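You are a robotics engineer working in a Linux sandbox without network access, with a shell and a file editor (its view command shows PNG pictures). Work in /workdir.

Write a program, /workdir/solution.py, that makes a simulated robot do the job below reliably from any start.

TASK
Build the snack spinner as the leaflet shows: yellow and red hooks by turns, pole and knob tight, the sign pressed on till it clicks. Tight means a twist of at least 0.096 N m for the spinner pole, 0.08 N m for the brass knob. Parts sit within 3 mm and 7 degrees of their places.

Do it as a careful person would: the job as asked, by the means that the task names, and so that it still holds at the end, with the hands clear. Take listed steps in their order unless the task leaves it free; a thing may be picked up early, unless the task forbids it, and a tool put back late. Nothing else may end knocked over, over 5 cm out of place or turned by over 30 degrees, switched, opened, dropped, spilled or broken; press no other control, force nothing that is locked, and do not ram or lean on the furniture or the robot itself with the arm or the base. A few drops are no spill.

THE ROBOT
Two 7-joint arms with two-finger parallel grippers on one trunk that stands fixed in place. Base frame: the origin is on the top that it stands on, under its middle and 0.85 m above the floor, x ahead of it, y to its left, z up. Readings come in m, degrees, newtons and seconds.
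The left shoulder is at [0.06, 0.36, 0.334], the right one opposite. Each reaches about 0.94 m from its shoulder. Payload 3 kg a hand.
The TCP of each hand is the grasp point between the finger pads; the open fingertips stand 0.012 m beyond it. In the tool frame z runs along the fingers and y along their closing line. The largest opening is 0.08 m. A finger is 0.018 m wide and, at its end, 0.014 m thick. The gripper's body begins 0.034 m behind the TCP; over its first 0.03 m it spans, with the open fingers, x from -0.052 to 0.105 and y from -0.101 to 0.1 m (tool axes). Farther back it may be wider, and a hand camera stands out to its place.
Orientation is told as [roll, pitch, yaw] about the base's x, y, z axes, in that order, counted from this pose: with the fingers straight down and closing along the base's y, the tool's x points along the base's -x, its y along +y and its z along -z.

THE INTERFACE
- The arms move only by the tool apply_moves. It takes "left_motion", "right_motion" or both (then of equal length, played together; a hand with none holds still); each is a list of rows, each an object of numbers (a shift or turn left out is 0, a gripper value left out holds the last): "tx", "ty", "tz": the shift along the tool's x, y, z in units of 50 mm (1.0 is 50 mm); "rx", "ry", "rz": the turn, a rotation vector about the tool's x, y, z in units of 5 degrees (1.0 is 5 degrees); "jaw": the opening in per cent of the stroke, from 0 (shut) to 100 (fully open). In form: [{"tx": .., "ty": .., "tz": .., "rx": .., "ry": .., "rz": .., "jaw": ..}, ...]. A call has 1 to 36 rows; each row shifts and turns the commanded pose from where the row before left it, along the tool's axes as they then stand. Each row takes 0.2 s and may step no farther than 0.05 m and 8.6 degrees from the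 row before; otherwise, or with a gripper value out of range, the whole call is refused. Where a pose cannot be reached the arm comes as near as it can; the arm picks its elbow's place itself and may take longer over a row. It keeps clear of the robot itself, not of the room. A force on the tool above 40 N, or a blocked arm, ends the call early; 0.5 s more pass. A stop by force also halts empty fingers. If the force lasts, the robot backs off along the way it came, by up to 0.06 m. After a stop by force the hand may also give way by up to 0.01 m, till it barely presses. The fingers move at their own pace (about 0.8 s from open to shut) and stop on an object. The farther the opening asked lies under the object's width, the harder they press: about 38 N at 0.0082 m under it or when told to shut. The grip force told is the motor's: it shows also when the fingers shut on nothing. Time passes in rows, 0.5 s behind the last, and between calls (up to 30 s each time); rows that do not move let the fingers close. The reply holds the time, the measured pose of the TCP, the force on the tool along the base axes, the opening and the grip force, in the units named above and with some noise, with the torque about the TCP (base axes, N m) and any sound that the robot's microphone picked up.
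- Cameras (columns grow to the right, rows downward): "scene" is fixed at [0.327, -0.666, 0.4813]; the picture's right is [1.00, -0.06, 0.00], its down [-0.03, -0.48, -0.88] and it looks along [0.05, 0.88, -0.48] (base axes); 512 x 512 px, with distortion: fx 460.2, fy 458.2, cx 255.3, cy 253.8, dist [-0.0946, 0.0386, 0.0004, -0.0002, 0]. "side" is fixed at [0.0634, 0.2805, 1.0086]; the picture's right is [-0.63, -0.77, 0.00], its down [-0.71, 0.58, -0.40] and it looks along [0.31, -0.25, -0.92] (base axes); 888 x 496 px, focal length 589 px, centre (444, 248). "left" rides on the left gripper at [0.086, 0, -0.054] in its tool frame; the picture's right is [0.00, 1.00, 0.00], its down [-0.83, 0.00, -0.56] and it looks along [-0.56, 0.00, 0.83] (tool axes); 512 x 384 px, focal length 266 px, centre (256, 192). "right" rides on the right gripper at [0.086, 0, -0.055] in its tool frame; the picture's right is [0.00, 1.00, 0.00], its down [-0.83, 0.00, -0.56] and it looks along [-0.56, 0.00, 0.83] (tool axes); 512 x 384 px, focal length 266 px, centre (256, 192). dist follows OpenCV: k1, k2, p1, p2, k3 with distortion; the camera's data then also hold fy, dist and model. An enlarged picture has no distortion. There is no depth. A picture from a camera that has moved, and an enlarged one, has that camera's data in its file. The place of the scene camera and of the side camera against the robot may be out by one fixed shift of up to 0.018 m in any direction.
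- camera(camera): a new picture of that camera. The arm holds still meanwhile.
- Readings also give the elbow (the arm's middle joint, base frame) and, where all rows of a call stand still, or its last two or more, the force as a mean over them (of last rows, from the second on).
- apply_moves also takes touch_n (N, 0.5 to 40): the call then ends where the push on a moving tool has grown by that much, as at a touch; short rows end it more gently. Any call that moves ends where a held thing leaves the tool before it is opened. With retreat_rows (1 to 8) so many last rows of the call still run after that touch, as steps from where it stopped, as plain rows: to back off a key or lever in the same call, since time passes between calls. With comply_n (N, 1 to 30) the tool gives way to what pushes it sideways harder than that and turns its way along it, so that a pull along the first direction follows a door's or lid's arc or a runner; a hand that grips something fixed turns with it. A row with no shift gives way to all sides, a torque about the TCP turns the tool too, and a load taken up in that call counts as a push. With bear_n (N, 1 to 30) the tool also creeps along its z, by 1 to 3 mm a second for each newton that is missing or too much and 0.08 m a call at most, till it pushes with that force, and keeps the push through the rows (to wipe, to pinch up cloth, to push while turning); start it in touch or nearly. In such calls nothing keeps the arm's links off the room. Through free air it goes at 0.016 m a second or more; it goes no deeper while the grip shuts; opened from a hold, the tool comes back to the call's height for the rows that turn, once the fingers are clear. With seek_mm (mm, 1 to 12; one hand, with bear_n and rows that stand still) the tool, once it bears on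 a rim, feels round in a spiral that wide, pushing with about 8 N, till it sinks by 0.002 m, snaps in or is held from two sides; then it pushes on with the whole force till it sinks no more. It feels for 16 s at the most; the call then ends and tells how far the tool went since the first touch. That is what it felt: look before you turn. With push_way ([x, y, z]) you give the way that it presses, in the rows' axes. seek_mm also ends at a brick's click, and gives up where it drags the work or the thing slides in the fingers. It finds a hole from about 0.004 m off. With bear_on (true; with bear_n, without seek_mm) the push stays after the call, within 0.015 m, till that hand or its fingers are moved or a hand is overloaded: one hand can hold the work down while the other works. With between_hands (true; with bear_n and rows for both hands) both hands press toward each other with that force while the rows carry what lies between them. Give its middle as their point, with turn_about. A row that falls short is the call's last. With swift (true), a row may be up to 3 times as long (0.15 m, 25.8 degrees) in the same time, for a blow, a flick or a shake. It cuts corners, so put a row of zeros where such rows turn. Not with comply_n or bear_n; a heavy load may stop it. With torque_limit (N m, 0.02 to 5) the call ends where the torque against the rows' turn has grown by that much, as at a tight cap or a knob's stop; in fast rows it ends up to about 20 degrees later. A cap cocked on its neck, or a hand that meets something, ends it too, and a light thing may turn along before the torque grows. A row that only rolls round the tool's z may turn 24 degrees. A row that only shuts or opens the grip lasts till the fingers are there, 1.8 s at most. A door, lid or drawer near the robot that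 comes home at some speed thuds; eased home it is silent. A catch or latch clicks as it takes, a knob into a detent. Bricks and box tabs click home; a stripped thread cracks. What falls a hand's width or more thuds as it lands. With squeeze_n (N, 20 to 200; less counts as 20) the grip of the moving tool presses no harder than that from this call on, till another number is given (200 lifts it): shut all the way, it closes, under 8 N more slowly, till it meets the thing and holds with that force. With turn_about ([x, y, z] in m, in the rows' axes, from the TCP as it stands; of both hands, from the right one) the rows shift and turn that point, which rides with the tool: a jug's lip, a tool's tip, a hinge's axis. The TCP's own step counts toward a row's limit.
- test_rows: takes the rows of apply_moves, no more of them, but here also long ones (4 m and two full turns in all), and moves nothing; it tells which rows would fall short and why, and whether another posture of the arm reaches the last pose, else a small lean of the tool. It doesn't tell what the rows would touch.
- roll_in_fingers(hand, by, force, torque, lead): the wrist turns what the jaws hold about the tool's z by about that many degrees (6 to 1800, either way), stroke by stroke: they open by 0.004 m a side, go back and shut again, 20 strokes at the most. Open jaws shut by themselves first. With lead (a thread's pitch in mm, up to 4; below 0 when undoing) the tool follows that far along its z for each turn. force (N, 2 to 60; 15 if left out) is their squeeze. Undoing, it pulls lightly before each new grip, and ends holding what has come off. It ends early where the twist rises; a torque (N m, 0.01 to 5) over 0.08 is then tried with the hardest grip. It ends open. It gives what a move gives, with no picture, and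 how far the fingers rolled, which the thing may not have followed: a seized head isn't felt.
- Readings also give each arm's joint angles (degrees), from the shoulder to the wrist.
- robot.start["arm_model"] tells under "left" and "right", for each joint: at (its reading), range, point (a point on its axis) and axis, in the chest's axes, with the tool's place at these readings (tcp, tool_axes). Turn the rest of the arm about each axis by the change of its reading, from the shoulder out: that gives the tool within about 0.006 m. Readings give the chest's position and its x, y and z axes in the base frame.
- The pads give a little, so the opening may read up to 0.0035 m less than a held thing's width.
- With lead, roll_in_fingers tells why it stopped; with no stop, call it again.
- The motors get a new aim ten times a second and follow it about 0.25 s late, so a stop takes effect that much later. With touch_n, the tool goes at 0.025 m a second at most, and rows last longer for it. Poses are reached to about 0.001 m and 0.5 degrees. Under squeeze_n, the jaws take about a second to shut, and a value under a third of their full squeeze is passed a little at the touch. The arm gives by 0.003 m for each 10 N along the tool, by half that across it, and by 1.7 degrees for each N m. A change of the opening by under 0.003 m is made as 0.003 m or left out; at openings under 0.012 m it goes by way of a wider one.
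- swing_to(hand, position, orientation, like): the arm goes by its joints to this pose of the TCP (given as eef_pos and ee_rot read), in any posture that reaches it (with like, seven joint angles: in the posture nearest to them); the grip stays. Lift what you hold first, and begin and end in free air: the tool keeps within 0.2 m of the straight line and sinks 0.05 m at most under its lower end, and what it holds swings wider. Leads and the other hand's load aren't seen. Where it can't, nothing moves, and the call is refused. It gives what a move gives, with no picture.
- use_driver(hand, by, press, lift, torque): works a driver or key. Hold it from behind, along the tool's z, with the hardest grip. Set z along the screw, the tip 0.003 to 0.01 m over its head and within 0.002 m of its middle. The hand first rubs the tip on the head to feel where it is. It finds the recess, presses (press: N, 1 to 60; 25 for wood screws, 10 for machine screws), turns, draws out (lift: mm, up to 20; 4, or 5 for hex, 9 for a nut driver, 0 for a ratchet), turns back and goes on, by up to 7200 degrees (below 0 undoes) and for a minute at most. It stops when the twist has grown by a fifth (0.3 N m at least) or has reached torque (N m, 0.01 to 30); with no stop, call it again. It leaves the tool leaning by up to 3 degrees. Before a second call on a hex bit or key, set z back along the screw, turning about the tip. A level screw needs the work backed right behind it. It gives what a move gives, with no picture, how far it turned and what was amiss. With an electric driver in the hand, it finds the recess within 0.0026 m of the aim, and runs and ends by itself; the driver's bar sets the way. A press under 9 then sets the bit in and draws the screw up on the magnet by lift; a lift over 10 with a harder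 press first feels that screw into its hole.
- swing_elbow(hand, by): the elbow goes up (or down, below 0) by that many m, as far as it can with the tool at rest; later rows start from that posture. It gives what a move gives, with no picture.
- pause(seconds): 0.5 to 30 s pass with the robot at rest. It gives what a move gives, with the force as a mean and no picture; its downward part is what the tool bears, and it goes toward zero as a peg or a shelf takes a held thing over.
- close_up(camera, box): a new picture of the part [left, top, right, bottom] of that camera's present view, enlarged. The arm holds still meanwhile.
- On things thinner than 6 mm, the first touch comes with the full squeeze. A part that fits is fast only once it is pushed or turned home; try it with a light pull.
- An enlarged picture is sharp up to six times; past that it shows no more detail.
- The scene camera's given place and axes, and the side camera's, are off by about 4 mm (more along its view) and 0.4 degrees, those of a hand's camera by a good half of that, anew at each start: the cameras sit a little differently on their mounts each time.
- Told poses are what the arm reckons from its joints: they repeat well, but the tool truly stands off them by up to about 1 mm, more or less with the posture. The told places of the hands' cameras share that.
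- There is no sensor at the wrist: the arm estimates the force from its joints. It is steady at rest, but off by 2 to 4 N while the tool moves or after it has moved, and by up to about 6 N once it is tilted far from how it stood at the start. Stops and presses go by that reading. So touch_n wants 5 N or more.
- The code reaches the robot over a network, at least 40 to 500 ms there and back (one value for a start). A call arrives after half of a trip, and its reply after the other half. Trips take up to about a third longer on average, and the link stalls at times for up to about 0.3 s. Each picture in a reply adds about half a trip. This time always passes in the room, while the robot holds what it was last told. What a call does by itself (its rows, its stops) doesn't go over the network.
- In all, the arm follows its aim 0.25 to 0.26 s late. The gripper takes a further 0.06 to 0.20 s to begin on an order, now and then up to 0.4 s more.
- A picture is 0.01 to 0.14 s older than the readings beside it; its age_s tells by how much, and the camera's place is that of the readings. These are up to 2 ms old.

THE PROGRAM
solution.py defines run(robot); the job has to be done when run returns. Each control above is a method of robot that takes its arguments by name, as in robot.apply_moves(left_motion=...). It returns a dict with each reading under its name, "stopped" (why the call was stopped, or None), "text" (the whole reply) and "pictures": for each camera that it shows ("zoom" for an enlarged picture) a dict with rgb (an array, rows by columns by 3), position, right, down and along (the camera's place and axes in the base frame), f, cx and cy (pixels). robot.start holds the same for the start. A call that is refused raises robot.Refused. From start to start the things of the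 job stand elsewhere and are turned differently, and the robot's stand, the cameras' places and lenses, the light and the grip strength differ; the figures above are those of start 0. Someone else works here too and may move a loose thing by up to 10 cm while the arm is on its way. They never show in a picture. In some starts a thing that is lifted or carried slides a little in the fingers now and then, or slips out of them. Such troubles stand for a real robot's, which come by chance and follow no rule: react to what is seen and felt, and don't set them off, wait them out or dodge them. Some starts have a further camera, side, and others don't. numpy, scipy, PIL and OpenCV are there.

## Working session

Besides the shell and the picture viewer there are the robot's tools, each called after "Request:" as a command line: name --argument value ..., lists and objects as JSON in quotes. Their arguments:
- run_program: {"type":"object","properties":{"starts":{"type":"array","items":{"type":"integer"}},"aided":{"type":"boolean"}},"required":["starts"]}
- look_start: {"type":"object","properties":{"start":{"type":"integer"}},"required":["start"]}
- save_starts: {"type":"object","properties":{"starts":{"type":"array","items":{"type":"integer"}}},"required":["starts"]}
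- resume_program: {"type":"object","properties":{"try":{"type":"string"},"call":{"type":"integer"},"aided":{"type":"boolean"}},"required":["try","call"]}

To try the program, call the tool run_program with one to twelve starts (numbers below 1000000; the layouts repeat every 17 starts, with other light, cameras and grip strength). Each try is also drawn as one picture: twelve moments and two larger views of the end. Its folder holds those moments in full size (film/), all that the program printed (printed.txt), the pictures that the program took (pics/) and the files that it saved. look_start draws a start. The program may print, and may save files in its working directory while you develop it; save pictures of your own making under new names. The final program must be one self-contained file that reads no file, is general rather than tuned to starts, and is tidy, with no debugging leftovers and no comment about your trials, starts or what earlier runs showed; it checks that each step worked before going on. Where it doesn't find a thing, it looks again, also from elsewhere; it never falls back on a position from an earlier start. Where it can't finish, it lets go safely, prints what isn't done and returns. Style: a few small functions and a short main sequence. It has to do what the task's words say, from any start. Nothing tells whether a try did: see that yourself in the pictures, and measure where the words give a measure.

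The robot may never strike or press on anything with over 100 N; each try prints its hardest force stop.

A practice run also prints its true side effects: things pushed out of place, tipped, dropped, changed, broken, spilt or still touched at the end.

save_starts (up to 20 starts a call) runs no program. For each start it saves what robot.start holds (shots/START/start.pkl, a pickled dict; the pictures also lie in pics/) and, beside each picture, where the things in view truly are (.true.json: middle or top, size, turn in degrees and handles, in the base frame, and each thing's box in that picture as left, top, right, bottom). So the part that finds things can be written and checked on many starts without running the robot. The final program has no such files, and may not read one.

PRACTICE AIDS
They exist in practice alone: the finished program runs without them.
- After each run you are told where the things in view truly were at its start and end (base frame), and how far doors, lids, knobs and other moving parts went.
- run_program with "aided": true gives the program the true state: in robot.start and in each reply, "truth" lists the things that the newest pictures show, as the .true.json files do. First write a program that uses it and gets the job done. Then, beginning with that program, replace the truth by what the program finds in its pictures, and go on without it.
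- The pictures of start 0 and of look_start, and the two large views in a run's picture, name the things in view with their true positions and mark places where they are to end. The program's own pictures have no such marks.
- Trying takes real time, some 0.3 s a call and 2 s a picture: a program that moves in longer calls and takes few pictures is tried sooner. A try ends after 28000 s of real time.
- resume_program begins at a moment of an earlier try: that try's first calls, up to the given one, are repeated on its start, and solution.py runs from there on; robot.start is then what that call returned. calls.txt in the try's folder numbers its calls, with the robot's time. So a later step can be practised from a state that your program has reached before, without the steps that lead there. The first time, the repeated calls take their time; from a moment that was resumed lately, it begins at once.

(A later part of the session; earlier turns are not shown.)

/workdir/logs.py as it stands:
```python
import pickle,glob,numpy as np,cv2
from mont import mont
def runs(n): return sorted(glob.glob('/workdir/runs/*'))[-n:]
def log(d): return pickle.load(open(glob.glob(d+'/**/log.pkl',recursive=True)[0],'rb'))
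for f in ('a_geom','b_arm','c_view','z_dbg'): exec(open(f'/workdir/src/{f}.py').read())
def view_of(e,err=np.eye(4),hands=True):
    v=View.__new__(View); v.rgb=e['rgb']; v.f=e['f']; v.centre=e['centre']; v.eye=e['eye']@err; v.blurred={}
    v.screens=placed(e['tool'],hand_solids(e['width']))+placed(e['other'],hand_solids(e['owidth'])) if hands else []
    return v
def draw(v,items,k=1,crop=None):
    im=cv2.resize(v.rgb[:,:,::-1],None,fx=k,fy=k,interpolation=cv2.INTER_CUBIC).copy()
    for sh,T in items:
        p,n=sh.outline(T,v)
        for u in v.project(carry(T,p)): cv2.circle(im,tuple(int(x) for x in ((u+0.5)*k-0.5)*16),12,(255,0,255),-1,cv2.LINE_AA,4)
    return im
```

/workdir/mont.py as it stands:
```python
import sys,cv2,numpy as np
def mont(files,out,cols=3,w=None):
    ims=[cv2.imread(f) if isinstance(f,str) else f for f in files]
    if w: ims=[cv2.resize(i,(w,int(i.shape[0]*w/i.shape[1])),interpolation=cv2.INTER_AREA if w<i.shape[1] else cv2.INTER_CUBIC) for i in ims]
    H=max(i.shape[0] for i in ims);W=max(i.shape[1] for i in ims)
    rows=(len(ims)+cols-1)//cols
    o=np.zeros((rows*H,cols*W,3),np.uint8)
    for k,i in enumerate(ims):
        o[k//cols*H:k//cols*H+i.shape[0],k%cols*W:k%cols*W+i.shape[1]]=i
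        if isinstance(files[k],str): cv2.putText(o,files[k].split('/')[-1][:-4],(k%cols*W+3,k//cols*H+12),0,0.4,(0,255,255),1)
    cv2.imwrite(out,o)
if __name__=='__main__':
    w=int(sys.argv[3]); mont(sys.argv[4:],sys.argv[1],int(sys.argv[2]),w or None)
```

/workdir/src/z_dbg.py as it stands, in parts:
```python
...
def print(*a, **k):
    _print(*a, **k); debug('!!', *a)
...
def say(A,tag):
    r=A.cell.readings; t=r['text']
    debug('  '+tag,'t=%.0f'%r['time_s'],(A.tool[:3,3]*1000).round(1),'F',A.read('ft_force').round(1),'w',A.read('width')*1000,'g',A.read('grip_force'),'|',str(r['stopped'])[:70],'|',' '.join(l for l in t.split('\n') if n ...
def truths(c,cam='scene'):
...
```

```bash
cd /workdir && for s in 63 64 52; do echo == $s; grep -E "^[0-9]+ [0-9]+ [0-9]+ lim" runs/057_start$s/log.txt | sed 's/  */ /g; s/None \[\]//; s/stopped in row//' | cut -c1-150; done
```

```text
== 63
0 20 0 lim 0.1 went 16.0 g 22.2 load [0. 0.1 0.1] tw -0.03 d [-0.1 -0.5 -0.1] yaw [ 0. -16. 0.] [370. 94.]  6 (left hand): the torque grew by the amou
1 20 0 lim 0.1 went 1.9 g 21.7 load [-0.4 -0.1 0. ] tw -0.01 d [-0.3 -0.2 -0.4] yaw [ 0. -2. 0.] [370. 94.]  2 (left hand): the torque grew by the amo
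2 20 0 lim 0.15 went 23.9 g 21.9 load [0.2 0.2 0.1] tw -0.01 d [-0.2 0.5 0.1] yaw [ 0. -24. 0.] [370. 94.] 
3 20 0 lim 0.15 went 24.1 g 22.1 load [-0.2 -0.5 0.2] tw 0.03 d [-0.4 -0.5 -0.3] yaw [ 0. -24. 0.] [370. 94.] 
4 20 0 lim 0.2 went 18.9 g 21.7 load [-0.2 -0.3 0.1] tw -0.01 d [-0.2 -0.6 0.4] yaw [ 0. -19. 0.] [370. 94.]  6 (left hand): the torque grew by the am
10 20 0 lim 0 went 120.1 g 22.6 load [-0.1 -0.5 0.2] tw -0.02 d [-0.2 -0.4 -0.8] yaw [0. 1. 0.] [370. 94.] 
11 20 0 lim 0 went 120.2 g 22.3 load [ 2.3 -0.6 -0.4] tw -0.02 d [ 0.1 -0.4 0. ] yaw [ 0. -120. 0.] [370. 94.] 
12 60 12 lim 0 went 23.7 g 35.9 load [-2.9 3.2 11.2] tw -0.03 d [-0.1 -0.6 0.2] yaw [ 0. -23. 0.] [370. 94.] 
13 60 12 lim 0 went 23.4 g 36.0 load [-4.2 -0.2 12.3] tw 0.22 d [-0.1 -1.5 0. ] yaw [ 0. -13. 0.] [370. 94.] 
14 60 12 lim 0 went 23.5 g 36.1 load [-2.7 3.8 13. ] tw 0.01 d [ 0.1 -0.6 0.2] yaw [0. 0. 0.] [370. 94.] 
15 60 12 lim 0 went 23.5 g 35.8 load [-5.3 -1.3 9.8] tw 0.2 d [ 0. -1. 0.3] yaw [0. 0. 0.] [370. 94.] 
16 60 12 lim 0 went 23.7 g 36.3 load [-4.9 -0.3 10.4] tw 0.22 d [-0.1 -1.2 -0.4] yaw [0. 0. 0.] [370. 94.] 
17 60 12 lim 0.15 went 0.7 g 35.9 load [-0.4 -0.6 0.8] tw -0.07 d [ 0. -0.6 -0.1] yaw [0. 3. 0.] [370. 94.]  2 (left hand): the torque grew by the amo
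18 60 12 lim 0.2 went 7.6 g 35.9 load [-1.2 0.4 1. ] tw -0.02 d [-0.1 -0.2 -0.2] yaw [ 0. -3. 0.] [370. 94.]  4 (left hand): the torque grew by the am
19 60 12 lim 0.25 went 9.1 g 35.1 load [-0.2 -0.1 0.4] tw -0.05 d [ 0. -0.7 0.2] yaw [0. 0. 0.] [370. 94.]  3 (left hand): the torque grew by the amou
20 60 12 lim 0.3 went 23.4 g 35.0 load [-4.9 -0.1 9.2] tw 0.05 d [-0.1 -1.1 -1.1] yaw [0. 0. 0.] [370. 94.] 
21 60 12 lim 0.4 went 23.3 g 36.2 load [-0.4 2.3 12.8] tw 0.04 d [-0.4 -0.8 -0.4] yaw [0. 0. 0.] [370. 94.] 
22 60 12 lim 0.5 went 8.5 g 36.0 load [0.1 1.1 0.5] tw 0.01 d [-0.1 -0.5 0.3] yaw [0. 0. 0.] [370. 94.]  3 (left hand): the torque grew by the amount 
0 20 0 lim 0.1 went 9.0 g 17.3 load [-0.9 -0.2 -0.2] tw 0.01 d [-0.4 0.1 -0.2] yaw [ 0. 0. -9.] [370. 94.]  4 (right hand): the torque grew by the amo
1 20 0 lim 0.1 went 24.2 g 18.0 load [-0.1 -0.2 0.1] tw 0.01 d [-0.5 -0.6 0.1] yaw [ 0. 0. -24.] [370. 94.] 
2 20 0 lim 0.15 went 15.7 g 17.9 load [-0.2 -1.1 0. ] tw 0.01 d [-0.2 -0.7 -0.2] yaw [ 0. 0. -16.] [370. 94.]  5 (right hand): the torque grew by the 
3 20 0 lim 0.15 went 23.6 g 18.1 load [-5. -3.7 1. ] tw 0.0 d [-0.4 -0.7 -0.3] yaw [ 0. 0. -23.] [370. 94.] 
4 20 0 lim 0.2 went 24.2 g 18.0 load [-0.2 0.4 0.1] tw -0.02 d [-0.8 0.3 -0.1] yaw [ 0. 0. -24.] [370. 94.] 
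20 20 0 lim 0 went 120.1 g 16.9 load [-1.7 2.9 -0.3] tw -0.04 d [-1.3 0.3 -0.3] yaw [ 0. 0. -119.] [370. 94.] 
21 20 0 lim 0 went 120.2 g 18.1 load [-3. -0.1 0.3] tw -0.01 d [-1.2 0.5 -0.4] yaw [ 0. 0. -121.] [370. 94.] 
22 26 12 lim 0 went 23.8 g 22.0 load [-1.8 -4.2 10.6] tw 0.13 d [-0.7 -0.1 -0.2] yaw [ 0. 0. -24.] [370. 94.] 
23 26 12 lim 0 went 23.3 g 21.6 load [-5. -4.2 9.1] tw 0.4 d [-0.4 -0.2 -1.1] yaw [ 0. 0. -1.] [370. 94.] 
24 26 12 lim 0 went 23.5 g 21.7 load [-4.2 -4.7 11.4] tw 0.33 d [-0.5 0.6 -1.2] yaw [0. 0. 0.] [370. 94.] 
25 26 12 lim 0 went 22.8 g 22.5 load [-2.6 -2.2 7.7] tw 0.34 d [-0.5 0.8 -1. ] yaw [0. 0. 0.] [370. 94.] 
26 26 12 lim 0.15 went 0.9 g 21.9 load [-0.1 -1.3 -0.1] tw -0.01 d [-0.4 0.2 -0.2] yaw [0. 0. 0.] [370. 95.]  2 (right hand): the torque grew by the a
27 26 12 lim 0.2 went 2.1 g 21.3 load [-0.4 -0.8 0.3] tw -0.02 d [-0.3 0.1 -0.4] yaw [0. 0. 0.] [370. 95.]  2 (right hand): the torque grew by the amo
28 26 12 lim 0.25 went 17.9 g 21.7 load [-1.3 0.4 -0.4] tw -0.09 d [-0.5 -0. -0.9] yaw [0. 0. 2.] [370. 95.]  6 (right hand): the torque grew by the a
29 26 12 lim 0.3 went 18.8 g 21.8 load [0.4 0.2 0.2] tw -0.07 d [-0.8 1.1 -1.2] yaw [0. 0. 1.] [370. 95.]  6 (right hand): the torque grew by the amou
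30 26 12 lim 0.4 went 23.2 g 22.6 load [-3.2 -1.8 8.1] tw 0.33 d [-0.6 0.4 -3.8] yaw [ 0. 0. -3.] [370. 95.] 
31 26 12 lim 0.5 went 23.6 g 21.6 load [-3.8 -0.8 10.5] tw 0.35 d [-0.6 2. -0.9] yaw [0. 0. 0.] [370. 95.] 
32 32 12 lim 0 went 22.5 g 32.5 load [-4.2 -3.6 9.1] tw 0.55 d [-0.6 0.8 -0.8] yaw [0. 0. 0.] [370. 95.] 
33 32 12 lim 0 went 23.0 g 33.0 load [-2.5 -4.3 10.8] tw 0.53 d [-0.7 0.6 -0.9] yaw [0. 0. 0.] [370. 95.] 
34 32 12 lim 0 went 23.0 g 33.1 load [-2.9 -1.5 6.8] tw 0.53 d [-0.5 0.5 -0.9] yaw [0. 0. 0.] [370. 95.] 
35 32 12 lim 0 went 23.1 g 32.7 load [-1.4 -0.7 11.8] tw 0.53 d [-0.6 1. -0.9] yaw [0. 0. 0.] [370. 95.] 
== 64
0 20 0 lim 0.1 went 8.0 g 25.4 load [ 1.1 -0.5 0.3] tw -0.02 d [0.8 0.4 0.4] yaw [ 0. -8. 0.] [354. 152.]  3 (right hand): the torque grew by the amou
1 20 0 lim 0.1 went 24.2 g 24.5 load [0.1 0.5 0. ] tw -0.02 d [ 0.8 0.4 -0.5] yaw [ 0. -23. 0.] [354. 152.] 
2 20 0 lim 0.15 went 24.1 g 24.5 load [1. 0.2 0.5] tw -0.02 d [ 0.8 0.3 -0.1] yaw [ 0. -24. 0.] [354. 152.]  6 (right hand): the torque grew by the am
3 20 0 lim 0.15 went 24.3 g 19.8 load [-0.1 0.2 0. ] tw -0.03 d [ 0.7 0.5 -0.2] yaw [ 0. -24. 0.] [354. 152.] 
4 20 0 lim 0.2 went 24.0 g 19.3 load [0.5 0.1 0.2] tw -0.02 d [ 0.6 -0.3 0.4] yaw [ 0. -24. 0.] [354. 152.] 
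10 20 0 lim 0 went 120.1 g 23.7 load [2.3 3.4 0.1] tw -0.02 d [ 0.5 0.6 -0.4] yaw [0. 2. 0.] [354. 152.] 
11 20 0 lim 0 went 120.5 g 22.5 load [2.7 3.5 1.9] tw -0.11 d [ 0.1 1. -0.4] yaw [ 0. -120. 0.] [354. 152.] 
12 60 12 lim 0 went 23.7 g 40.4 load [ 1.4 -2. 12.6] tw 0.12 d [0.7 0.4 0.1] yaw [ 0. -19. 0.] [354. 152.] 
13 60 12 lim 0 went 23.8 g 40.2 load [ 1.2 0.3 12. ] tw 0.11 d [ 0.7 1.5 -0.6] yaw [0. 0. 0.] [354. 152.] 
14 60 12 lim 0 went 23.9 g 39.6 load [ 3.8 2. 11.4] tw 0.18 d [ 0.9 1.2 -1. ] yaw [0. 0. 0.] [354. 152.] 
15 60 12 lim 0 went 23.4 g 40.2 load [ 0.2 0.2 13.3] tw 0.22 d [1.1 2.6 0.2] yaw [0. 0. 0.] [354. 152.] 
16 60 12 lim 0 went 24.0 g 39.7 load [ 3.4 2.6 12.9] tw 0.13 d [ 1. 2.5 -0.1] yaw [0. 0. 0.] [354. 152.] 
17 60 12 lim 0.15 went 1.1 g 40.0 load [1.2 0.4 0.3] tw 0.01 d [ 0.9 0.5 -0.6] yaw [0. 0. 0.] [354. 152.]  2 (right hand): the torque grew by the amou
18 60 12 lim 0.2 went 1.1 g 39.7 load [0.7 0. 0.2] tw -0.05 d [0.7 0.5 0.2] yaw [0. 0. 0.] [354. 152.]  2 (right hand): the torque grew by the amount 
19 60 12 lim 0.25 went 1.3 g 40.7 load [ 0.9 -0.2 0.5] tw 0.0 d [ 0.9 0.3 -0. ] yaw [0. 0. 0.] [354. 152.]  2 (right hand): the torque grew by the amo
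20 60 12 lim 0.3 went 0.9 g 39.9 load [0.9 0.4 0.1] tw -0.06 d [ 0.6 1.1 -0.1] yaw [0. 0. 0.] [354. 152.]  2 (right hand): the torque grew by the amou
21 60 12 lim 0.4 went 23.4 g 40.0 load [ 1.1 0.1 12.2] tw 0.2 d [1. 2.3 0.2] yaw [0. 0. 0.] [354. 152.] 
22 60 12 lim 0.5 went 23.7 g 39.9 load [ 2.8 0.8 13.1] tw 0.16 d [ 0.7 1.7 -0.3] yaw [0. 0. 0.] [354. 152.] 
0 20 0 lim 0.1 went 24.0 g 19.9 load [1.2 3.7 0. ] tw -0.01 d [-0. 0.3 -0.1] yaw [ 0. 0. -24.] [354. 152.] 
1 20 0 lim 0.1 went 24.3 g 19.9 load [1.4 4.1 0.1] tw -0.02 d [-0.5 0.7 0. ] yaw [ 0. 0. -24.] [354. 152.] 
2 20 0 lim 0.15 went 24.0 g 19.8 load [ 1.5 4.4 -0.1] tw -0.02 d [-0. 0.3 0.5] yaw [ 0. 0. -24.] [354. 152.] 
3 20 0 lim 0.15 went 24.0 g 19.7 load [ 0.1 -0.1 0.1] tw -0.02 d [ 0.2 0.7 -0.7] yaw [ 0. 0. -24.] [354. 152.] 
4 20 0 lim 0.2 went 23.9 g 19.6 load [1.9 3.7 0. ] tw 0.0 d [-0.4 0.5 0. ] yaw [ 0. 0. -24.] [354. 152.] 
20 20 0 lim 0 went 120.1 g 19.2 load [-0.6 0.1 0.3] tw -0.09 d [-0.4 0.3 0.1] yaw [ 0. 0. -124.] [354. 152.] 
21 20 0 lim 0 went 119.8 g 19.3 load [-0.7 0.5 -0.1] tw 0.19 d [-0.2 -0. -0.5] yaw [ 0. 0. -116.] [354. 152.] 
22 26 12 lim 0 went 24.1 g 25.0 load [-0.4 -2.9 9.7] tw 0.13 d [ 0.1 0.6 -2.6] yaw [0. 0. 0.] [354. 152.] 
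23 26 12 lim 0 went 23.5 g 24.5 load [-4.1 -0.4 13.5] tw 0.25 d [-0.5 1. -0.3] yaw [0. 0. 0.] [354. 152.] 
24 26 12 lim 0 went 23.7 g 24.9 load [ 0.5 -3.7 8.5] tw 0.16 d [ 0.9 0.4 -2.3] yaw [0. 0. 0.] [354. 152.] 
25 26 12 lim 0 went 23.2 g 24.6 load [-4. -4. 14.] tw 0.19 d [-0.9 1. -0.2] yaw [0. 0. 0.] [354. 152.] 
26 26 12 lim 0.15 went 0.5 g 24.2 load [-0.4 0.8 0.3] tw -0.12 d [ 0.3 0.6 -0.5] yaw [0. 0. 1.] [354. 152.]  2 (right hand): the torque grew by the am
27 26 12 lim 0.2 went 6.6 g 24.7 load [ 0.6 -0.9 0.6] tw -0.06 d [1. 0.7 0.1] yaw [0. 0. 1.] [354. 152.]  3 (right hand): the torque grew by the amoun
28 26 12 lim 0.25 went 3.6 g 24.0 load [ 0.1 -0.3 0.1] tw 0.04 d [ 0.4 0.6 -0.2] yaw [0. 0. 1.] [354. 152.]  3 (right hand): the torque grew by the am
29 26 12 lim 0.3 went 6.1 g 23.3 load [ 0.4 -0.2 0.4] tw -0.05 d [ 0.4 0.4 -0.4] yaw [0. 0. 0.] [354. 152.]  3 (right hand): the torque grew by the am
30 26 12 lim 0.4 went 15.1 g 22.9 load [ 0. -0.9 1. ] tw -0.07 d [1.7 0.3 0.1] yaw [ 0. 0. -3.] [354. 152.]  5 (right hand): the torque grew by the am
31 26 12 lim 0.5 went 23.8 g 24.8 load [-0.1 -1.1 10.8] tw 0.19 d [ 0.8 0.3 -2.6] yaw [0. 0. 0.] [354. 152.] 
32 32 12 lim 0 went 23.7 g 30.7 load [-0.8 -2.8 8.6] tw 0.12 d [ 0.9 0.4 -2.2] yaw [0. 0. 0.] [354. 152.] 
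33 32 12 lim 0 went 23.2 g 31.1 load [ 1.5 -1.4 11. ] tw 0.39 d [ 1.1 -0. -0.3] yaw [0. 0. 0.] [354. 152.] 
34 32 12 lim 0 went 23.5 g 32.0 load [-1.2 -1.3 13. ] tw 0.18 d [-1.1 1.1 -0.2] yaw [0. 0. 0.] [354. 152.] 
35 32 12 lim 0 went 23.4 g 29.6 load [ 0.9 -4.7 13.8] tw 0.37 d [ 1.9 -0.2 -0.2] yaw [0. 0. 0.] [354. 152.] 
== 52
0 20 0 lim 0.1 went 24.3 g 21.0 load [0.3 0.8 0. ] tw -0.03 d [ 0.1 -0.1 -0.7] yaw [ 0. -24. 0.] [318. 190.] 
1 20 0 lim 0.1 went 3.9 g 26.7 load [-0.3 0.3 0. ] tw 0.0 d [0.1 0.2 0.3] yaw [ 0. -4. 0.] [318. 190.]  3 (right hand): the torque grew by the amount 
2 20 0 lim 0.15 went 24.0 g 29.0 load [ 0. -0.1 0.1] tw 0.01 d [0. 0.2 0. ] yaw [ 0. -24. 0.] [318. 190.] 
3 20 0 lim 0.15 went 24.1 g 26.8 load [-0.1 0.2 0.5] tw 0.01 d [ 0.5 0. -0.2] yaw [ 0. -25. 0.] [318. 190.] 
4 20 0 lim 0.2 went 24.2 g 27.6 load [-0.1 0.3 0.2] tw -0.01 d [ 0.3 0.3 -0.4] yaw [ 0. -23. 0.] [318. 190.] 
10 20 0 lim 0 went 120.6 g 22.1 load [-3. 1.3 -0.3] tw -0.06 d [-0.3 0.1 -0.7] yaw [ 0. -1. 0.] [318. 190.] 
11 20 0 lim 0 went 120.0 g 27.3 load [-0.1 0.5 -0.4] tw -0.1 d [-0.2 0.4 -1. ] yaw [ 0. -120. 0.] [318. 190.] 
12 60 12 lim 0 went 23.5 g 44.5 load [-1.2 -0.3 11.1] tw 0.13 d [-0.1 0.6 -0.4] yaw [ 0. -18. 0.] [318. 190.] 
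13 60 12 lim 0 went 23.9 g 45.3 load [-2.1 -3.5 13.5] tw 0.27 d [ 0.9 -0.1 0.4] yaw [ 0. -1. 0.] [318. 190.] 
14 60 12 lim 0 went 23.8 g 44.7 load [-2.3 -0.7 10.9] tw 0.2 d [-0.9 1.2 -0.4] yaw [0. 0. 0.] [318. 190.] 
15 60 12 lim 0 went 23.9 g 45.3 load [-0.9 -5.1 12.2] tw 0.2 d [0.3 0.4 0.1] yaw [0. 0. 0.] [318. 190.] 
16 60 12 lim 0 went 23.4 g 45.1 load [-0.9 -1.9 12.5] tw 0.16 d [-0.5 0.8 -0.1] yaw [0. 0. 0.] [318. 190.] 
17 60 12 lim 0.15 went 0.2 g 44.8 load [0.1 0.4 0.7] tw -0.09 d [ 0.3 0.2 -0.7] yaw [0. 3. 0.] [318. 190.]  2 (right hand): the torque grew by the amo
18 60 12 lim 0.2 went 2.4 g 44.8 load [-0.2 -0.3 0.1] tw -0.12 d [0.2 0.1 0.1] yaw [ 0. -1. 0.] [318. 190.]  2 (right hand): the torque grew by the am
19 60 12 lim 0.25 went 3.0 g 45.1 load [-0.5 -0.7 0.5] tw -0.08 d [-0.3 0.5 -0.4] yaw [0. 2. 0.] [318. 190.]  3 (right hand): the torque grew by the a
20 60 12 lim 0.3 went 23.3 g 44.6 load [-0.7 -0.2 10.5] tw 0.16 d [-0.5 0.5 -0.5] yaw [ 0. -4. 0.] [318. 190.] 
21 60 12 lim 0.4 went 3.5 g 44.9 load [-0.3 -0.4 0.8] tw -0.09 d [-0.2 0.6 0.1] yaw [0. 2. 0.] [318. 190.]  3 (right hand): the torque grew by the amo
22 60 12 lim 0.5 went 23.6 g 45.4 load [-3. -2.5 13.6] tw 0.19 d [0. 0.7 0.1] yaw [ 0. -2. 0.] [318. 190.] 
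```

```bash
cd /workdir && grep -A22 "checkpoint 3" runs/057_start52/log.txt | cut -c1-200; echo; grep -A26 "checkpoint 3" runs/057_start63/log.txt | cut -c1-200
```

```text
== checkpoint 3 call 384 t 513.0
grip brass knob left 2.54 tilt 12.35 [ 42.  25.  19. 127.  -7.  42.  23.] t 533.4
  locate brass knob [0.7] [278.58 -80.26  23.37] [-0.81  1.42 -0.56] [-0.2  3.2 -0. ]
  locate brass knob [0.69] [278.44 -80.16  23.67] [-0.92 -0.04 -0.44] [0.1 0.  0. ]
  shut t=541 [292.  -92.8  29. ] F [-1.3 -1.8  2.7] w 25.1 g 44.9 | None | 
  at [   9.   10.   17.  127.   11.  117. -169.] [25.  0. 46.] [25.  0. 16.] t 550.6
  held brass knob 0.52 0.52/0.58 [0.33 0.46 0.15] [-0.2 -0.5  0.9]
  locate spinner [0.26] [317.98 190.68   0.2 ] [ 0.62 -0.29 -0.42] [0.  0.  3.2]
!! brass knob: the spinner is not where it was
  look spinner foot [0.52] [318. 193.  18.   0.]

== checkpoint 3 call 393 t 451.3
grip brass knob left 7.72 tilt 15.01 [ 59.  39.   9.  99.   2.  56. -65.] t 467.8
  locate brass knob [0.45] [ 275.5  -221.27   23.52] [-0.77  2.55  1.84] [-1.3  4.  -0. ]
  locate brass knob [0.41] [ 276.06 -221.37   23.75] [ 1.06 -0.27 -0.73] [-0.4 -1.  -0. ]
  shut t=476 [ 287.2 -211.7   32. ] F [-0.9 -0.9  1. ] w 25.1 g 36.0 | None | 
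  at [ 53.  24.  14. 116. -50. 123. -25.] [-0.   -0.   46.01] [-72.44 -19.41  16.01] t 483.7
  held brass knob 0.46 0.35/0.46 [-1.02 -0.02 -0.48] [0.  1.6 0.6]
  locate spinner [0.57] [368.83  93.01   0.86] [-0.35 -0.36  0.08] [ 0.  -0.  -0.3]
  held brass knob 0.38 0.38/0.46 [-0.12  0.22 -0.72] [-0.1 -0.1  0.1]
  locate spinner [0.56] [368.82  92.98   0.88] [-0.01 -0.02  0.03] [ 0.  -0.   0.1]
    0.0,-0.0,6.0(3) -0.1,-1.0,3.3(8) -0.1,-1.0,3.4(2) -0.1,-1.0,3.3(8)
  down t=503 [366.7  85.6 228. ] F [ 1.7 -8.9 -0.6] w 24.8 g 36.1 | None | 
  held brass knob 0.37 0.37/0.44 [-0.07  0.12 -0.17] [-0.   0.7  0.2]
    -0.2,0.3,8.2(4) -0.1,0.1,8.2(8)
  down t=507 [367.   87.9 232.7] F [ 0.1 -2.2  3.1] w 24.8 g 35.9 | None | 
  held brass knob 0.37 0.37/0.44 [ 0.02 -0.25  0.27] [ 0.1  0.8 -0.1]
    0.3,-0.3,7.9(3) 0.1,0.2,3.6(6) 0.1,0.2,3.6(6) 0.2,0.1,3.6(12)
  down t=517 [366.7  84.9 228. ] F [ 1.8  0.  -3.3] w 24.8 g 36.0 | None | 
  held brass knob 0.37 0.37/0.43 [-0.05  0.18 -0.24] [-0.1  0.   0. ]
    -0.5,-0.5,8.4(5) -0.3,-0.5,8.4(9)
  down t=522 [367.6  89.1 232.8] F [ 0.  -2.5  3.5] w 24.8 g 35.8 | None | 
  held brass knob 0.38 0.38/0.45 [-0.03 -0.32 -0.02] [ 0.1  0.4 -0. ]
    -0.1,-0.0,8.5(4) -0.1,-0.0,8.5(4) -0.0,-0.1,8.5(9)
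  down t=529 [366.5  84.5 232.4] F [-0.4 -1.8  3.1] w 24.8 g 35.9 | None | 
  held brass knob 0.38 0.38/0.44 [-0.01  0.25  0.01] [-0.1  0.1  0. ]
    -0.2,-0.2,8.3(6) -0.2,-0.2,8.3(6) -0.1,-0.3,8.3(9)
  down t=536 [365.4  86.2 232.8] F [ 0.  -0.8  3.2] w 24.8 g 36.2 | None | 
```

```bash
cd /workdir && python3 - <<'E'
import glob
for s in (63,52):
    print(s, len(glob.glob('runs/057_start%d/k*.jpg'%s)))
E
grep -c . runs/057_start63/log.txt; grep -n "held brass" runs/057_start63/log.txt | wc -l; python3 mont.py /tmp/m.png 4 400 $(ls runs/057_start63/k0{60,61,62,63,64,65,66,67,68,69,70,71,72,73,74,75}.jpg) $(ls runs/057_start52/k*.jpg | tail -6 | head -4)
```

```text
63 164
52 72
214
36
```

View /tmp/m.png

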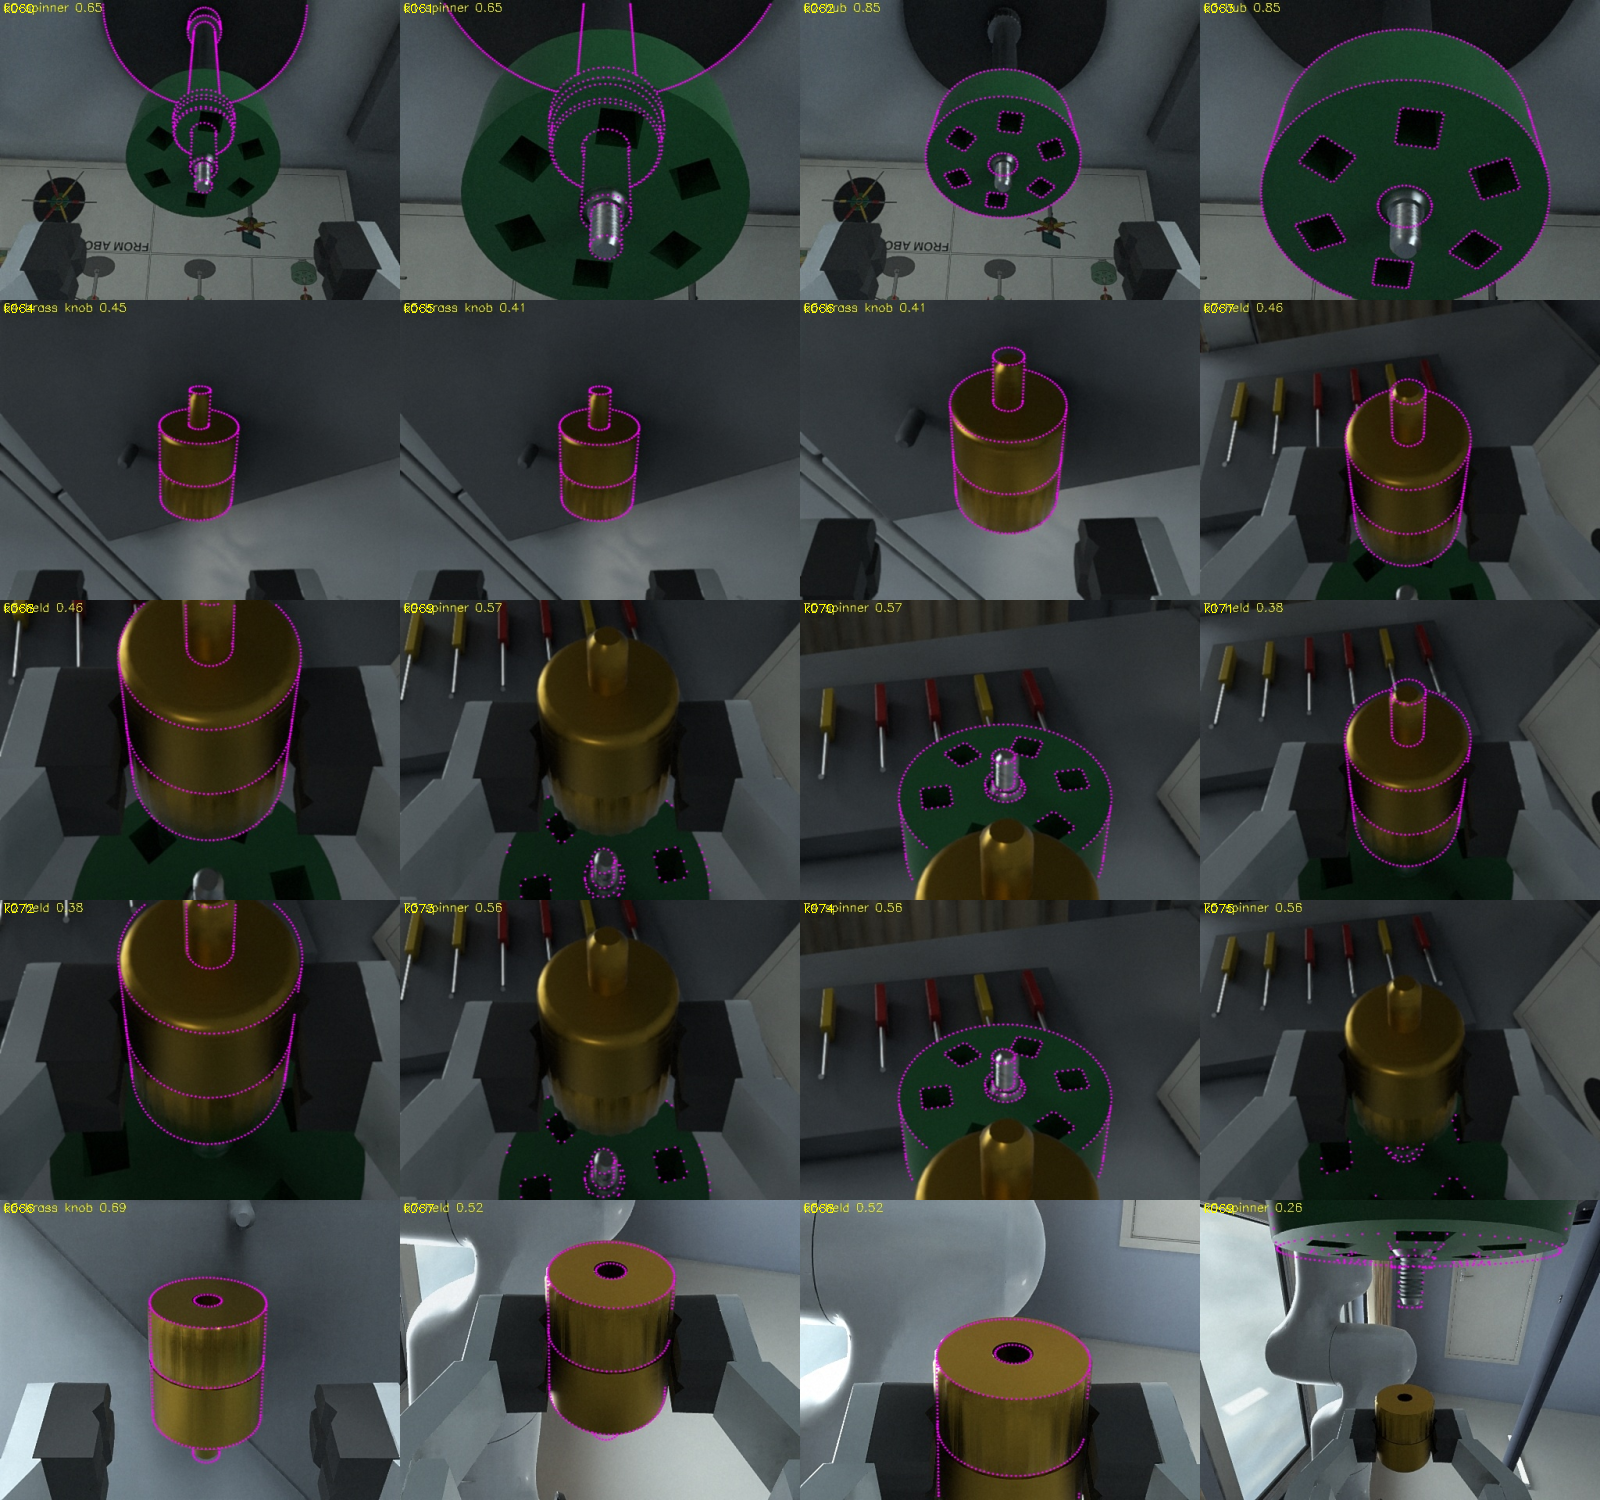

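```bash
cd /workdir && grep -A130 "checkpoint 3" runs/057_start63/log.txt | tail -104 | grep -v "held brass\|^[0-9]" | sed 's/| None |//; s/w 2.*g 3.*//' | cut -c1-130 | paste - - | cut -c1-200; grep "held brass" runs/057_start63/log.txt | cut -c18-80 | paste - - - | cut -c1-220
```

```text
    -0.2,-0.4,7.9(4) -0.2,-0.4,7.9(4) -0.4,-0.4,7.6(8)	  down t=543 [367.4  86.8 232.9] F [ 0.6 -1.5  3.6] 
    0.2,-0.3,8.3(6) 0.2,-0.3,8.3(6) 0.2,-0.4,8.3(10)	  down t=550 [366.   87.4 233.5] F [-0.1 -1.7  1.7] 
    0.6,0.0,8.3(2) 0.2,0.0,8.3(6) 0.4,-0.0,8.3(12)	  down t=558 [367.7  87.3 233.1] F [-1.  -1.8  1.9] 
    -0.3,0.3,8.1(4) -0.3,0.3,8.1(4) -0.0,0.2,8.1(10)	  down t=566 [365.2  85.1 233.6] F [-0.7 -0.2  2.2] 
    0.1,-0.6,8.5(1) -0.6,0.3,3.5(2) -0.6,0.2,3.5(6) -0.5,0.1,3.4(13)	  down t=576 [367.2  84.7 227.9] F [-6.5  3.5  2.7] 
    -0.0,-1.5,8.4(3) 0.1,-1.3,8.4(9)	  down t=581 [366.7  88.8 233.4] F [ 0.5 -3.   1.6] 
    0.2,0.2,8.7(2) 0.3,0.2,8.5(7) 0.3,-0.1,8.6(13)	  down t=588 [369.2  88.2 233.6] F [ 0.3 -1.4  1.9] 
    -0.6,0.4,8.5(2) -0.2,0.1,8.4(5) -0.2,0.1,8.4(11)	  down t=596 [364.8  84.  232.8] F [-0.2 -1.6  3.8] 
    0.1,0.4,8.5(3) 0.1,0.4,8.5(3) 0.1,0.1,8.5(9)	  down t=603 [367.5  82.5 233.4] F [ 0.3 -0.8  1.8] 
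!! brass knob: the brass knob does not go on to the spinner	  at [ 51.  22.  15. 118. -49. 120. -25.] [-0.   -0.   46.01] [-72.43 -19.45  16.01] t 608.2
  locate spinner [0.57] [368.96  93.47   0.91] [0.15 0.49 0.03] [-0. -0. -0.]	  locate spinner [0.58] [369.01  93.51   0.87] [ 0.04  0.04 -0.04] [-0. -0.  0.]
    -0.0,-0.2,8.3(12) -0.3,-0.2,8.3(5) -0.0,-0.2,8.3(12)	  down t=625 [366.6  86.9 233.8] F [ 0.4 -1.7  2.7] 
    0.6,0.7,8.7(2) 0.5,0.2,8.6(6) 0.5,0.1,8.4(13)	  down t=632 [367.2  87.9 234. ] F [ 1.2 -3.   2.3] 
    0.1,-0.2,7.9(1) 0.1,-0.8,3.9(4) 0.1,-0.8,3.9(4) 0.1,-0.8,3.9(10)	  down t=642 [366.8  85.2 228.7] F [ 0.  -5.7  1.4] 
    -0.2,-0.7,5.5(4) -0.2,-0.7,5.4(10)	  down t=647 [367.8  88.9 233.2] F [-0.1 -2.3  3.2] 
    0.2,-0.1,5.5(6) 0.2,-0.1,5.5(6) 0.3,-0.1,5.5(10)	  down t=655 [366.2  84.1 234.2] F [ 0.7 -1.4  1.6] 
    -0.3,-0.2,5.5(2) -0.3,-0.2,5.5(2) -0.1,-0.2,5.6(9)	  down t=662 [365.5  85.3 233.9] F [ 0.2 -2.   2.1] 
    0.1,-0.1,5.1(4) 0.1,-0.1,5.1(4) -0.2,-0.1,4.6(7)	  down t=669 [367.6  85.2 233.2] F [-0.3 -2.4  2.9] 
    -0.9,-0.2,5.5(2) -0.9,-0.2,5.5(2) -0.5,-0.4,5.5(10)	  down t=676 [365.7  86.7 233.9] F [ 0.  -3.3  2.2] 
    0.6,-0.1,5.6(4) 0.6,-0.1,5.6(4) 0.5,-0.1,5.6(9)	  down t=683 [368.8  86.1 233.9] F [ 0.  -2.6  3.2] 
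    -0.4,-0.0,5.3(1) -0.2,0.1,5.1(5) -0.1,0.0,5.1(12)	  down t=691 [365.   84.7 233.1] F [ 0.4 -2.9  4.6] 
    -0.3,0.3,5.0(6) -0.3,0.3,5.0(6) -0.5,0.5,4.6(7)	  down t=698 [367.2  84.4 233.2] F [ 0.2 -2.8  2.9] 
    -0.2,0.6,5.2(5) -0.2,0.6,5.2(5) 0.2,0.5,5.2(11)	  down t=705 [366.3  87.8 233.8] F [ 0.2 -1.4  2.8] 
    -0.2,-0.1,5.5(4) -0.2,-0.1,5.5(4) 0.0,-0.1,5.5(7)	  down t=712 [368.8  87.4 233.8] F [-0.3 -1.7  2.7] 
    -0.4,0.1,5.2(2) -0.4,0.1,5.2(2) -0.1,0.1,5.2(9)	  down t=719 [364.7  83.4 233.9] F [ 0.8 -2.2  2.2] 
    0.3,0.3,5.5(5) 0.3,0.3,5.5(5) 0.4,0.2,5.5(11)	  down t=726 [367.9  83.4 234.4] F [-0.3 -1.8  2.9] 
!! brass knob: the brass knob does not go on to the spinner	  at [ 38.  29.  25. 107. -41. 130. -17.] [-0.   -0.   46.01] [-72.43 -19.41  16.01] t 730.9
  locate spinner [0.52] [369.04  93.84   1.13] [0.03 0.33 0.26] [ 0. -0. -0.]	  locate spinner [0.54] [369.02  93.42   1.5 ] [-0.02 -0.42  0.37] [ 0.  -0.  -0.1]
    0.4,-0.5,5.7(1) 0.1,-0.1,1.5(1) 0.3,-0.7,-0.1(2) 0.4,-0.6,-0.1(8)	  down t=751 [369.4  84.9 228.6] F [ 0.5 -3.5  2. ] 
grip brass knob right 0.48 tilt 0.0 [ 73.   4. -17. 123.   1.  54. -65.] t 766.9	  locate brass knob [0.39] [370.13  94.01 210.93] [-0.08 -0.9  -0.07] [0. 0. 0.]
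  locate brass knob [0.41] [370.18  94.15 210.68] [ 0.15 -0.01 -0.25] [ 0.  -0.1  0. ]	
 0.46 0.35/0.46 [-1.02 -0.02 -0.48] [0.  1.6 0.6]	 0.38 0.38/0.46 [-0.12  0.22 -0.72] [-0.1 -0.1  0.1]	 0.37 0.37/0.44 [-0.07  0.12 -0.17] [-0.   0.7  0.2]
 0.37 0.37/0.44 [ 0.02 -0.25  0.27] [ 0.1  0.8 -0.1]	 0.37 0.37/0.43 [-0.05  0.18 -0.24] [-0.1  0.   0. ]	 0.38 0.38/0.45 [-0.03 -0.32 -0.02] [ 0.1  0.4 -0. ]
 0.38 0.38/0.44 [-0.01  0.25  0.01] [-0.1  0.1  0. ]	 0.37 0.37/0.46 [-0.08  0.26 -0.24] [-0.1  0.  -0. ]	 0.38 0.38/0.46 [ 0.04 -0.21  0.2 ] [ 0.1 -0.  -0. ]
 0.36 0.36/0.43 [ 0.01 -0.08  0.08] [ 0. -0. -0.]	 0.37 0.37/0.45 [0.07 0.1  0.22] [-0.  -0.4  0.1]	 0.38 0.38/0.45 [ 0.05  0.04 -0.09] [-0.  -0.3  0. ]
 0.38 0.38/0.44 [-0.02 -0.09  0.05] [ 0.   0.5 -0. ]	 0.39 0.39/0.47 [-0.06 -0.13 -0.21] [0.  0.4 0. ]	 0.39 0.39/0.46 [-0.02 -0.01 -0.06] [ 0.   0.1 -0. ]
 0.37 0.37/0.44 [ 0.03 -0.11  0.08] [ 0.  -0.2  0. ]	 0.39 0.39/0.46 [-0.06  0.08 -0.31] [-0.  -0.1 -0. ]	 0.38 0.38/0.46 [ 0.06 -0.02  0.44] [0.  0.1 0.1]
 0.38 0.38/0.45 [-0.03  0.3  -0.1 ] [-0.1 -0.1 -0. ]	 0.38 0.38/0.46 [ 0.05 -0.35  0.21] [ 0.1 -0.1 -0.1]	 0.38 0.38/0.46 [-0.01  0.28 -0.14] [-0.1 -0.3  0.2]
 0.44 0.33/0.44 [-3.26 -0.34  0.68] [0.1 1.1 0.1]	 0.45 0.45/0.45 [0.03 0.4  0.65] [-0.2  0.1  0.3]	 0.46 0.46/0.45 [ 0.06 -0.41  0.13] [ 0.2 -0.  -0.4]
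 0.47 0.47/0.47 [-0.05  0.33 -0.07] [-0.1 -0.   0.3]	 0.47 0.47/0.47 [-0.03 -0.13 -0.07] [ 0.1  0.  -0.1]	 0.46 0.46/0.46 [0.01 0.02 0.23] [-0.   0.   0.1]
 0.47 0.47/0.47 [-0.09 -0.07 -0.19] [0. 0. 0.]	 0.46 0.46/0.46 [0.05 0.01 0.11] [-0.   0.  -0.1]	 0.46 0.46/0.46 [ 0.02 -0.1  -0.24] [ 0.  -0.1 -0.1]
 0.45 0.45/0.45 [ 0.05 -0.06  0.19] [ 0.  -0.1 -0. ]	 0.45 0.45/0.45 [-0.06  0.04  0.01] [-0.   0.2  0.1]	 0.46 0.46/0.46 [-0.05 -0.07 -0.35] [ 0.  -0.1 -0.1]
 0.46 0.46/0.47 [0.02 0.08 0.29] [-0.   0.1  0. ]	 0.48 0.48/0.48 [-0.08  0.   -0.12] [-0.   0.  -0.2]	 0.46 0.46/0.46 [0.02 0.14 0.02] [-0.1  0.   0. ]
```

```bash
cd /workdir && cat off.py; cat dims.py | head -40; python3 mont.py /tmp/m.png 2 800 runs/057_start63/k067.jpg runs/057_start63/k066.jpg runs/057_start52/k067.jpg runs/057_start52/k066.jpg; ls runs/057_start63/pics | head -5; ls runs/057_start63/pics | wc -l
```

```text
import pickle,json,glob,time,sys
for f in ('src/a_geom','src/b_arm','src/c_view','src/d_parts','src/d2_find','src/e_job','src/z_dbg'): exec(open(f'/workdir/{f}.py').read())
class Fake:
    def __init__(s,n): s.start=pickle.load(open(f'shots/{n}/start.pkl','rb'))
def zoom(o,point,radius):
    whole=View(o['whole'],o['eye'],o['screens']); n=o['big']['f']/whole.f
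    k=np.clip(whole.f*radius/carry(inv(whole.eye),[point])[0,2]/192,1/6,1); half=whole.size/2*k
    c=np.clip(whole.project(point)-half,0,whole.size-2*half)
    M=np.array([[n*k,0,n*c[0]+0.5*n*k-0.5],[0,n*k,n*c[1]+0.5*n*k-0.5]])
    rgb=cv2.warpAffine(o['big']['rgb'],M,(512,384),flags=cv2.INTER_LINEAR|cv2.WARP_INVERSE_MAP)
    return View(dict(rgb=rgb,f=whole.f/k,cx=(256-c[0])/k,cy=(192-c[1])/k),o['eye'],o['screens'])
NAMES={'leaflet':'spinner leaflet','hub':'spinner hub','sign':'snack sign','part board':'pole board'}
def error(part,T,truth):
    ts=[t for t in truth if t['name']==NAMES.get(part.name,part.name)]
    if part.name=='part board':
        s=[t for t in truth if t['name']=='snack sign'][0]; ts=[dict(centre=(shift(*s['centre'][:2],0.0105)@turn(Z,s['yaw']+90)@shift(-0.09))[:3,3])]
    m=part.shape.middle if part.name!='leaflet' else part.mark
    return min((carry(T,[m])[0]-t['centre'] for t in ts),key=norm)*1000 if ts else np.ones(3)*999
def true_screens(truth):
    L=[t for t in truth if t['name']=='spinner leaflet']; y=max(t['centre'][1] for t in truth if t['name'] in('crown cap','beer bottle'))
    s=[box((0.2,1),(-1,y+0.04),(0,0.28))]
    if not L: L=[t for t in things(CUR) if t['name']=='spinner leaflet']
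    s+=placed(shift(*L[0]['centre'][:2],0)@turn(Z,L[0]['yaw']+90)@shift(-0.0964),[bar((-2,2),(-210,210),(0,328),turn(Y,36))])
    return s
from mont import mont
def overlay(v,shape,T,txt='',small=0):
    im=v.rgb[:,:,::-1].copy()
    for u in v.project(carry(T,shape.outline(T,v)[:,:3])): cv2.circle(im,tuple(int(x*16) for x in u),10,(255,0,255),-1,cv2.LINE_AA,4)
    cv2.putText(im,txt,(135,115) if small else (5,15),0,0.5,(0,255,255),1)
    return im

def things(n):
    out={}
    for f in glob.glob(f'shots/{n}/pics/*.true.json'):
        for t in json.load(open(f))['things']: out[t['name'],tuple(t['centre'])]=t
    return list(out.values())
from logs import *
from scipy.optimize import least_squares
def fit_dims(make,x0,Ts,groups,names=None,rounds=(6,4,3,2,2,2),lock=None,verbose=True):
    """make(x)->Shape; Ts: poses; groups: views per pose; fits dims (mm) and poses"""
    x=np.array(x0,float); Ts=list(Ts); n=len(x)
    for reach in rounds:
        J=[];g=[];c=[]
        for k,(T,vs) in enumerate(zip(Ts,groups)):
            for v in vs:
                sh=make(x); eye=carry(inv(T),[v.eye[:3,3]])[0]; sp=max(0.0003,5*norm(eye-sh.middle)/v.f)
                for si,so in enumerate(sh.solids+sh.marks):
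                    e=edges_of(so,eye,sp); P=carry(T,e[:,:3])
                    seen=v.shows(P)&~hidden(P,v.eye[:3,3],placed(T,sh.solids)+v.screens)
                    if not seen.any(): continue
                    e=e[seen];P=P[seen]; px=v.project(P); al=unit(v.project(P+1e-4*e[:,3:]@T[:3,:3].T)-px); nr=al[:,::-1]*[1,-1]
                    off,cl=find_edges(v,px,nr,reach); j=np.zeros((len(P),n+6*len(Ts)))
                    loc=carry(inv(so[0]),e[:,:3])/np.maximum(so[1],1e-9)
                    for i in range(n):
                        y=x.copy();y[i]+=1e-3;s2=make(y);s2=(s2.solids+s2.marks)[si]
                        j[:,i]=((v.project(carry(T@s2[0],loc*s2[1]))-px)*nr).sum(1)/1e-3
                    j[:,n+6*k:n+6*k+6]=((v.project(carry(T@NUDGES,e[:,:3]))-px)*nr).sum(-1).T/1e-6*np.array([1e-3]*3+[np.radians(1)]*3)
                    J.append(j);g.append(off);c.append(cl)
        J,g,c=map(np.concatenate,(J,g,c)); st=np.zeros(J.shape[1]); W=np.eye(J.shape[1])*1.0
        if lock is not None:
            for k in range(len(Ts)):
                for i in lock: W[n+6*k+i,n+6*k+i]=1e9
        for sc in reach*np.array([1,.6,.4,.3]):
            t=c/(1+((g-J@st)/sc)**2)**2; st=np.linalg.solve(J.T*t@J+W,J.T*t@g)
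        x+=st[:n]
        for k in range(len(Ts)): s=st[n+6*k:n+6*k+6]; Ts[k]=Ts[k]@pose(s[:3]*1e-3,np.radians(s[3:]))
    if verbose: print({a:round(float(b),2) for a,b in zip(names or range(n),x)},'q',np.mean(c*np.exp(-(g-J@st)**2/3)).round(2),[ (T[:3,3]*1000).round(1) for T in Ts[:3]])
    return x,Ts
m=1e-3
def cyl(r,a,b,at=np.eye(4)): return cylinder(r*m,a*m,b*m,at)
def bx(xs,ys,zs,at=np.eye(4)): return box(*[np.array(v)*m for v in (xs,ys,zs)],at)
000_left.json
000_left.png
000_right.json
000_right.png
000_scene.json
426
```

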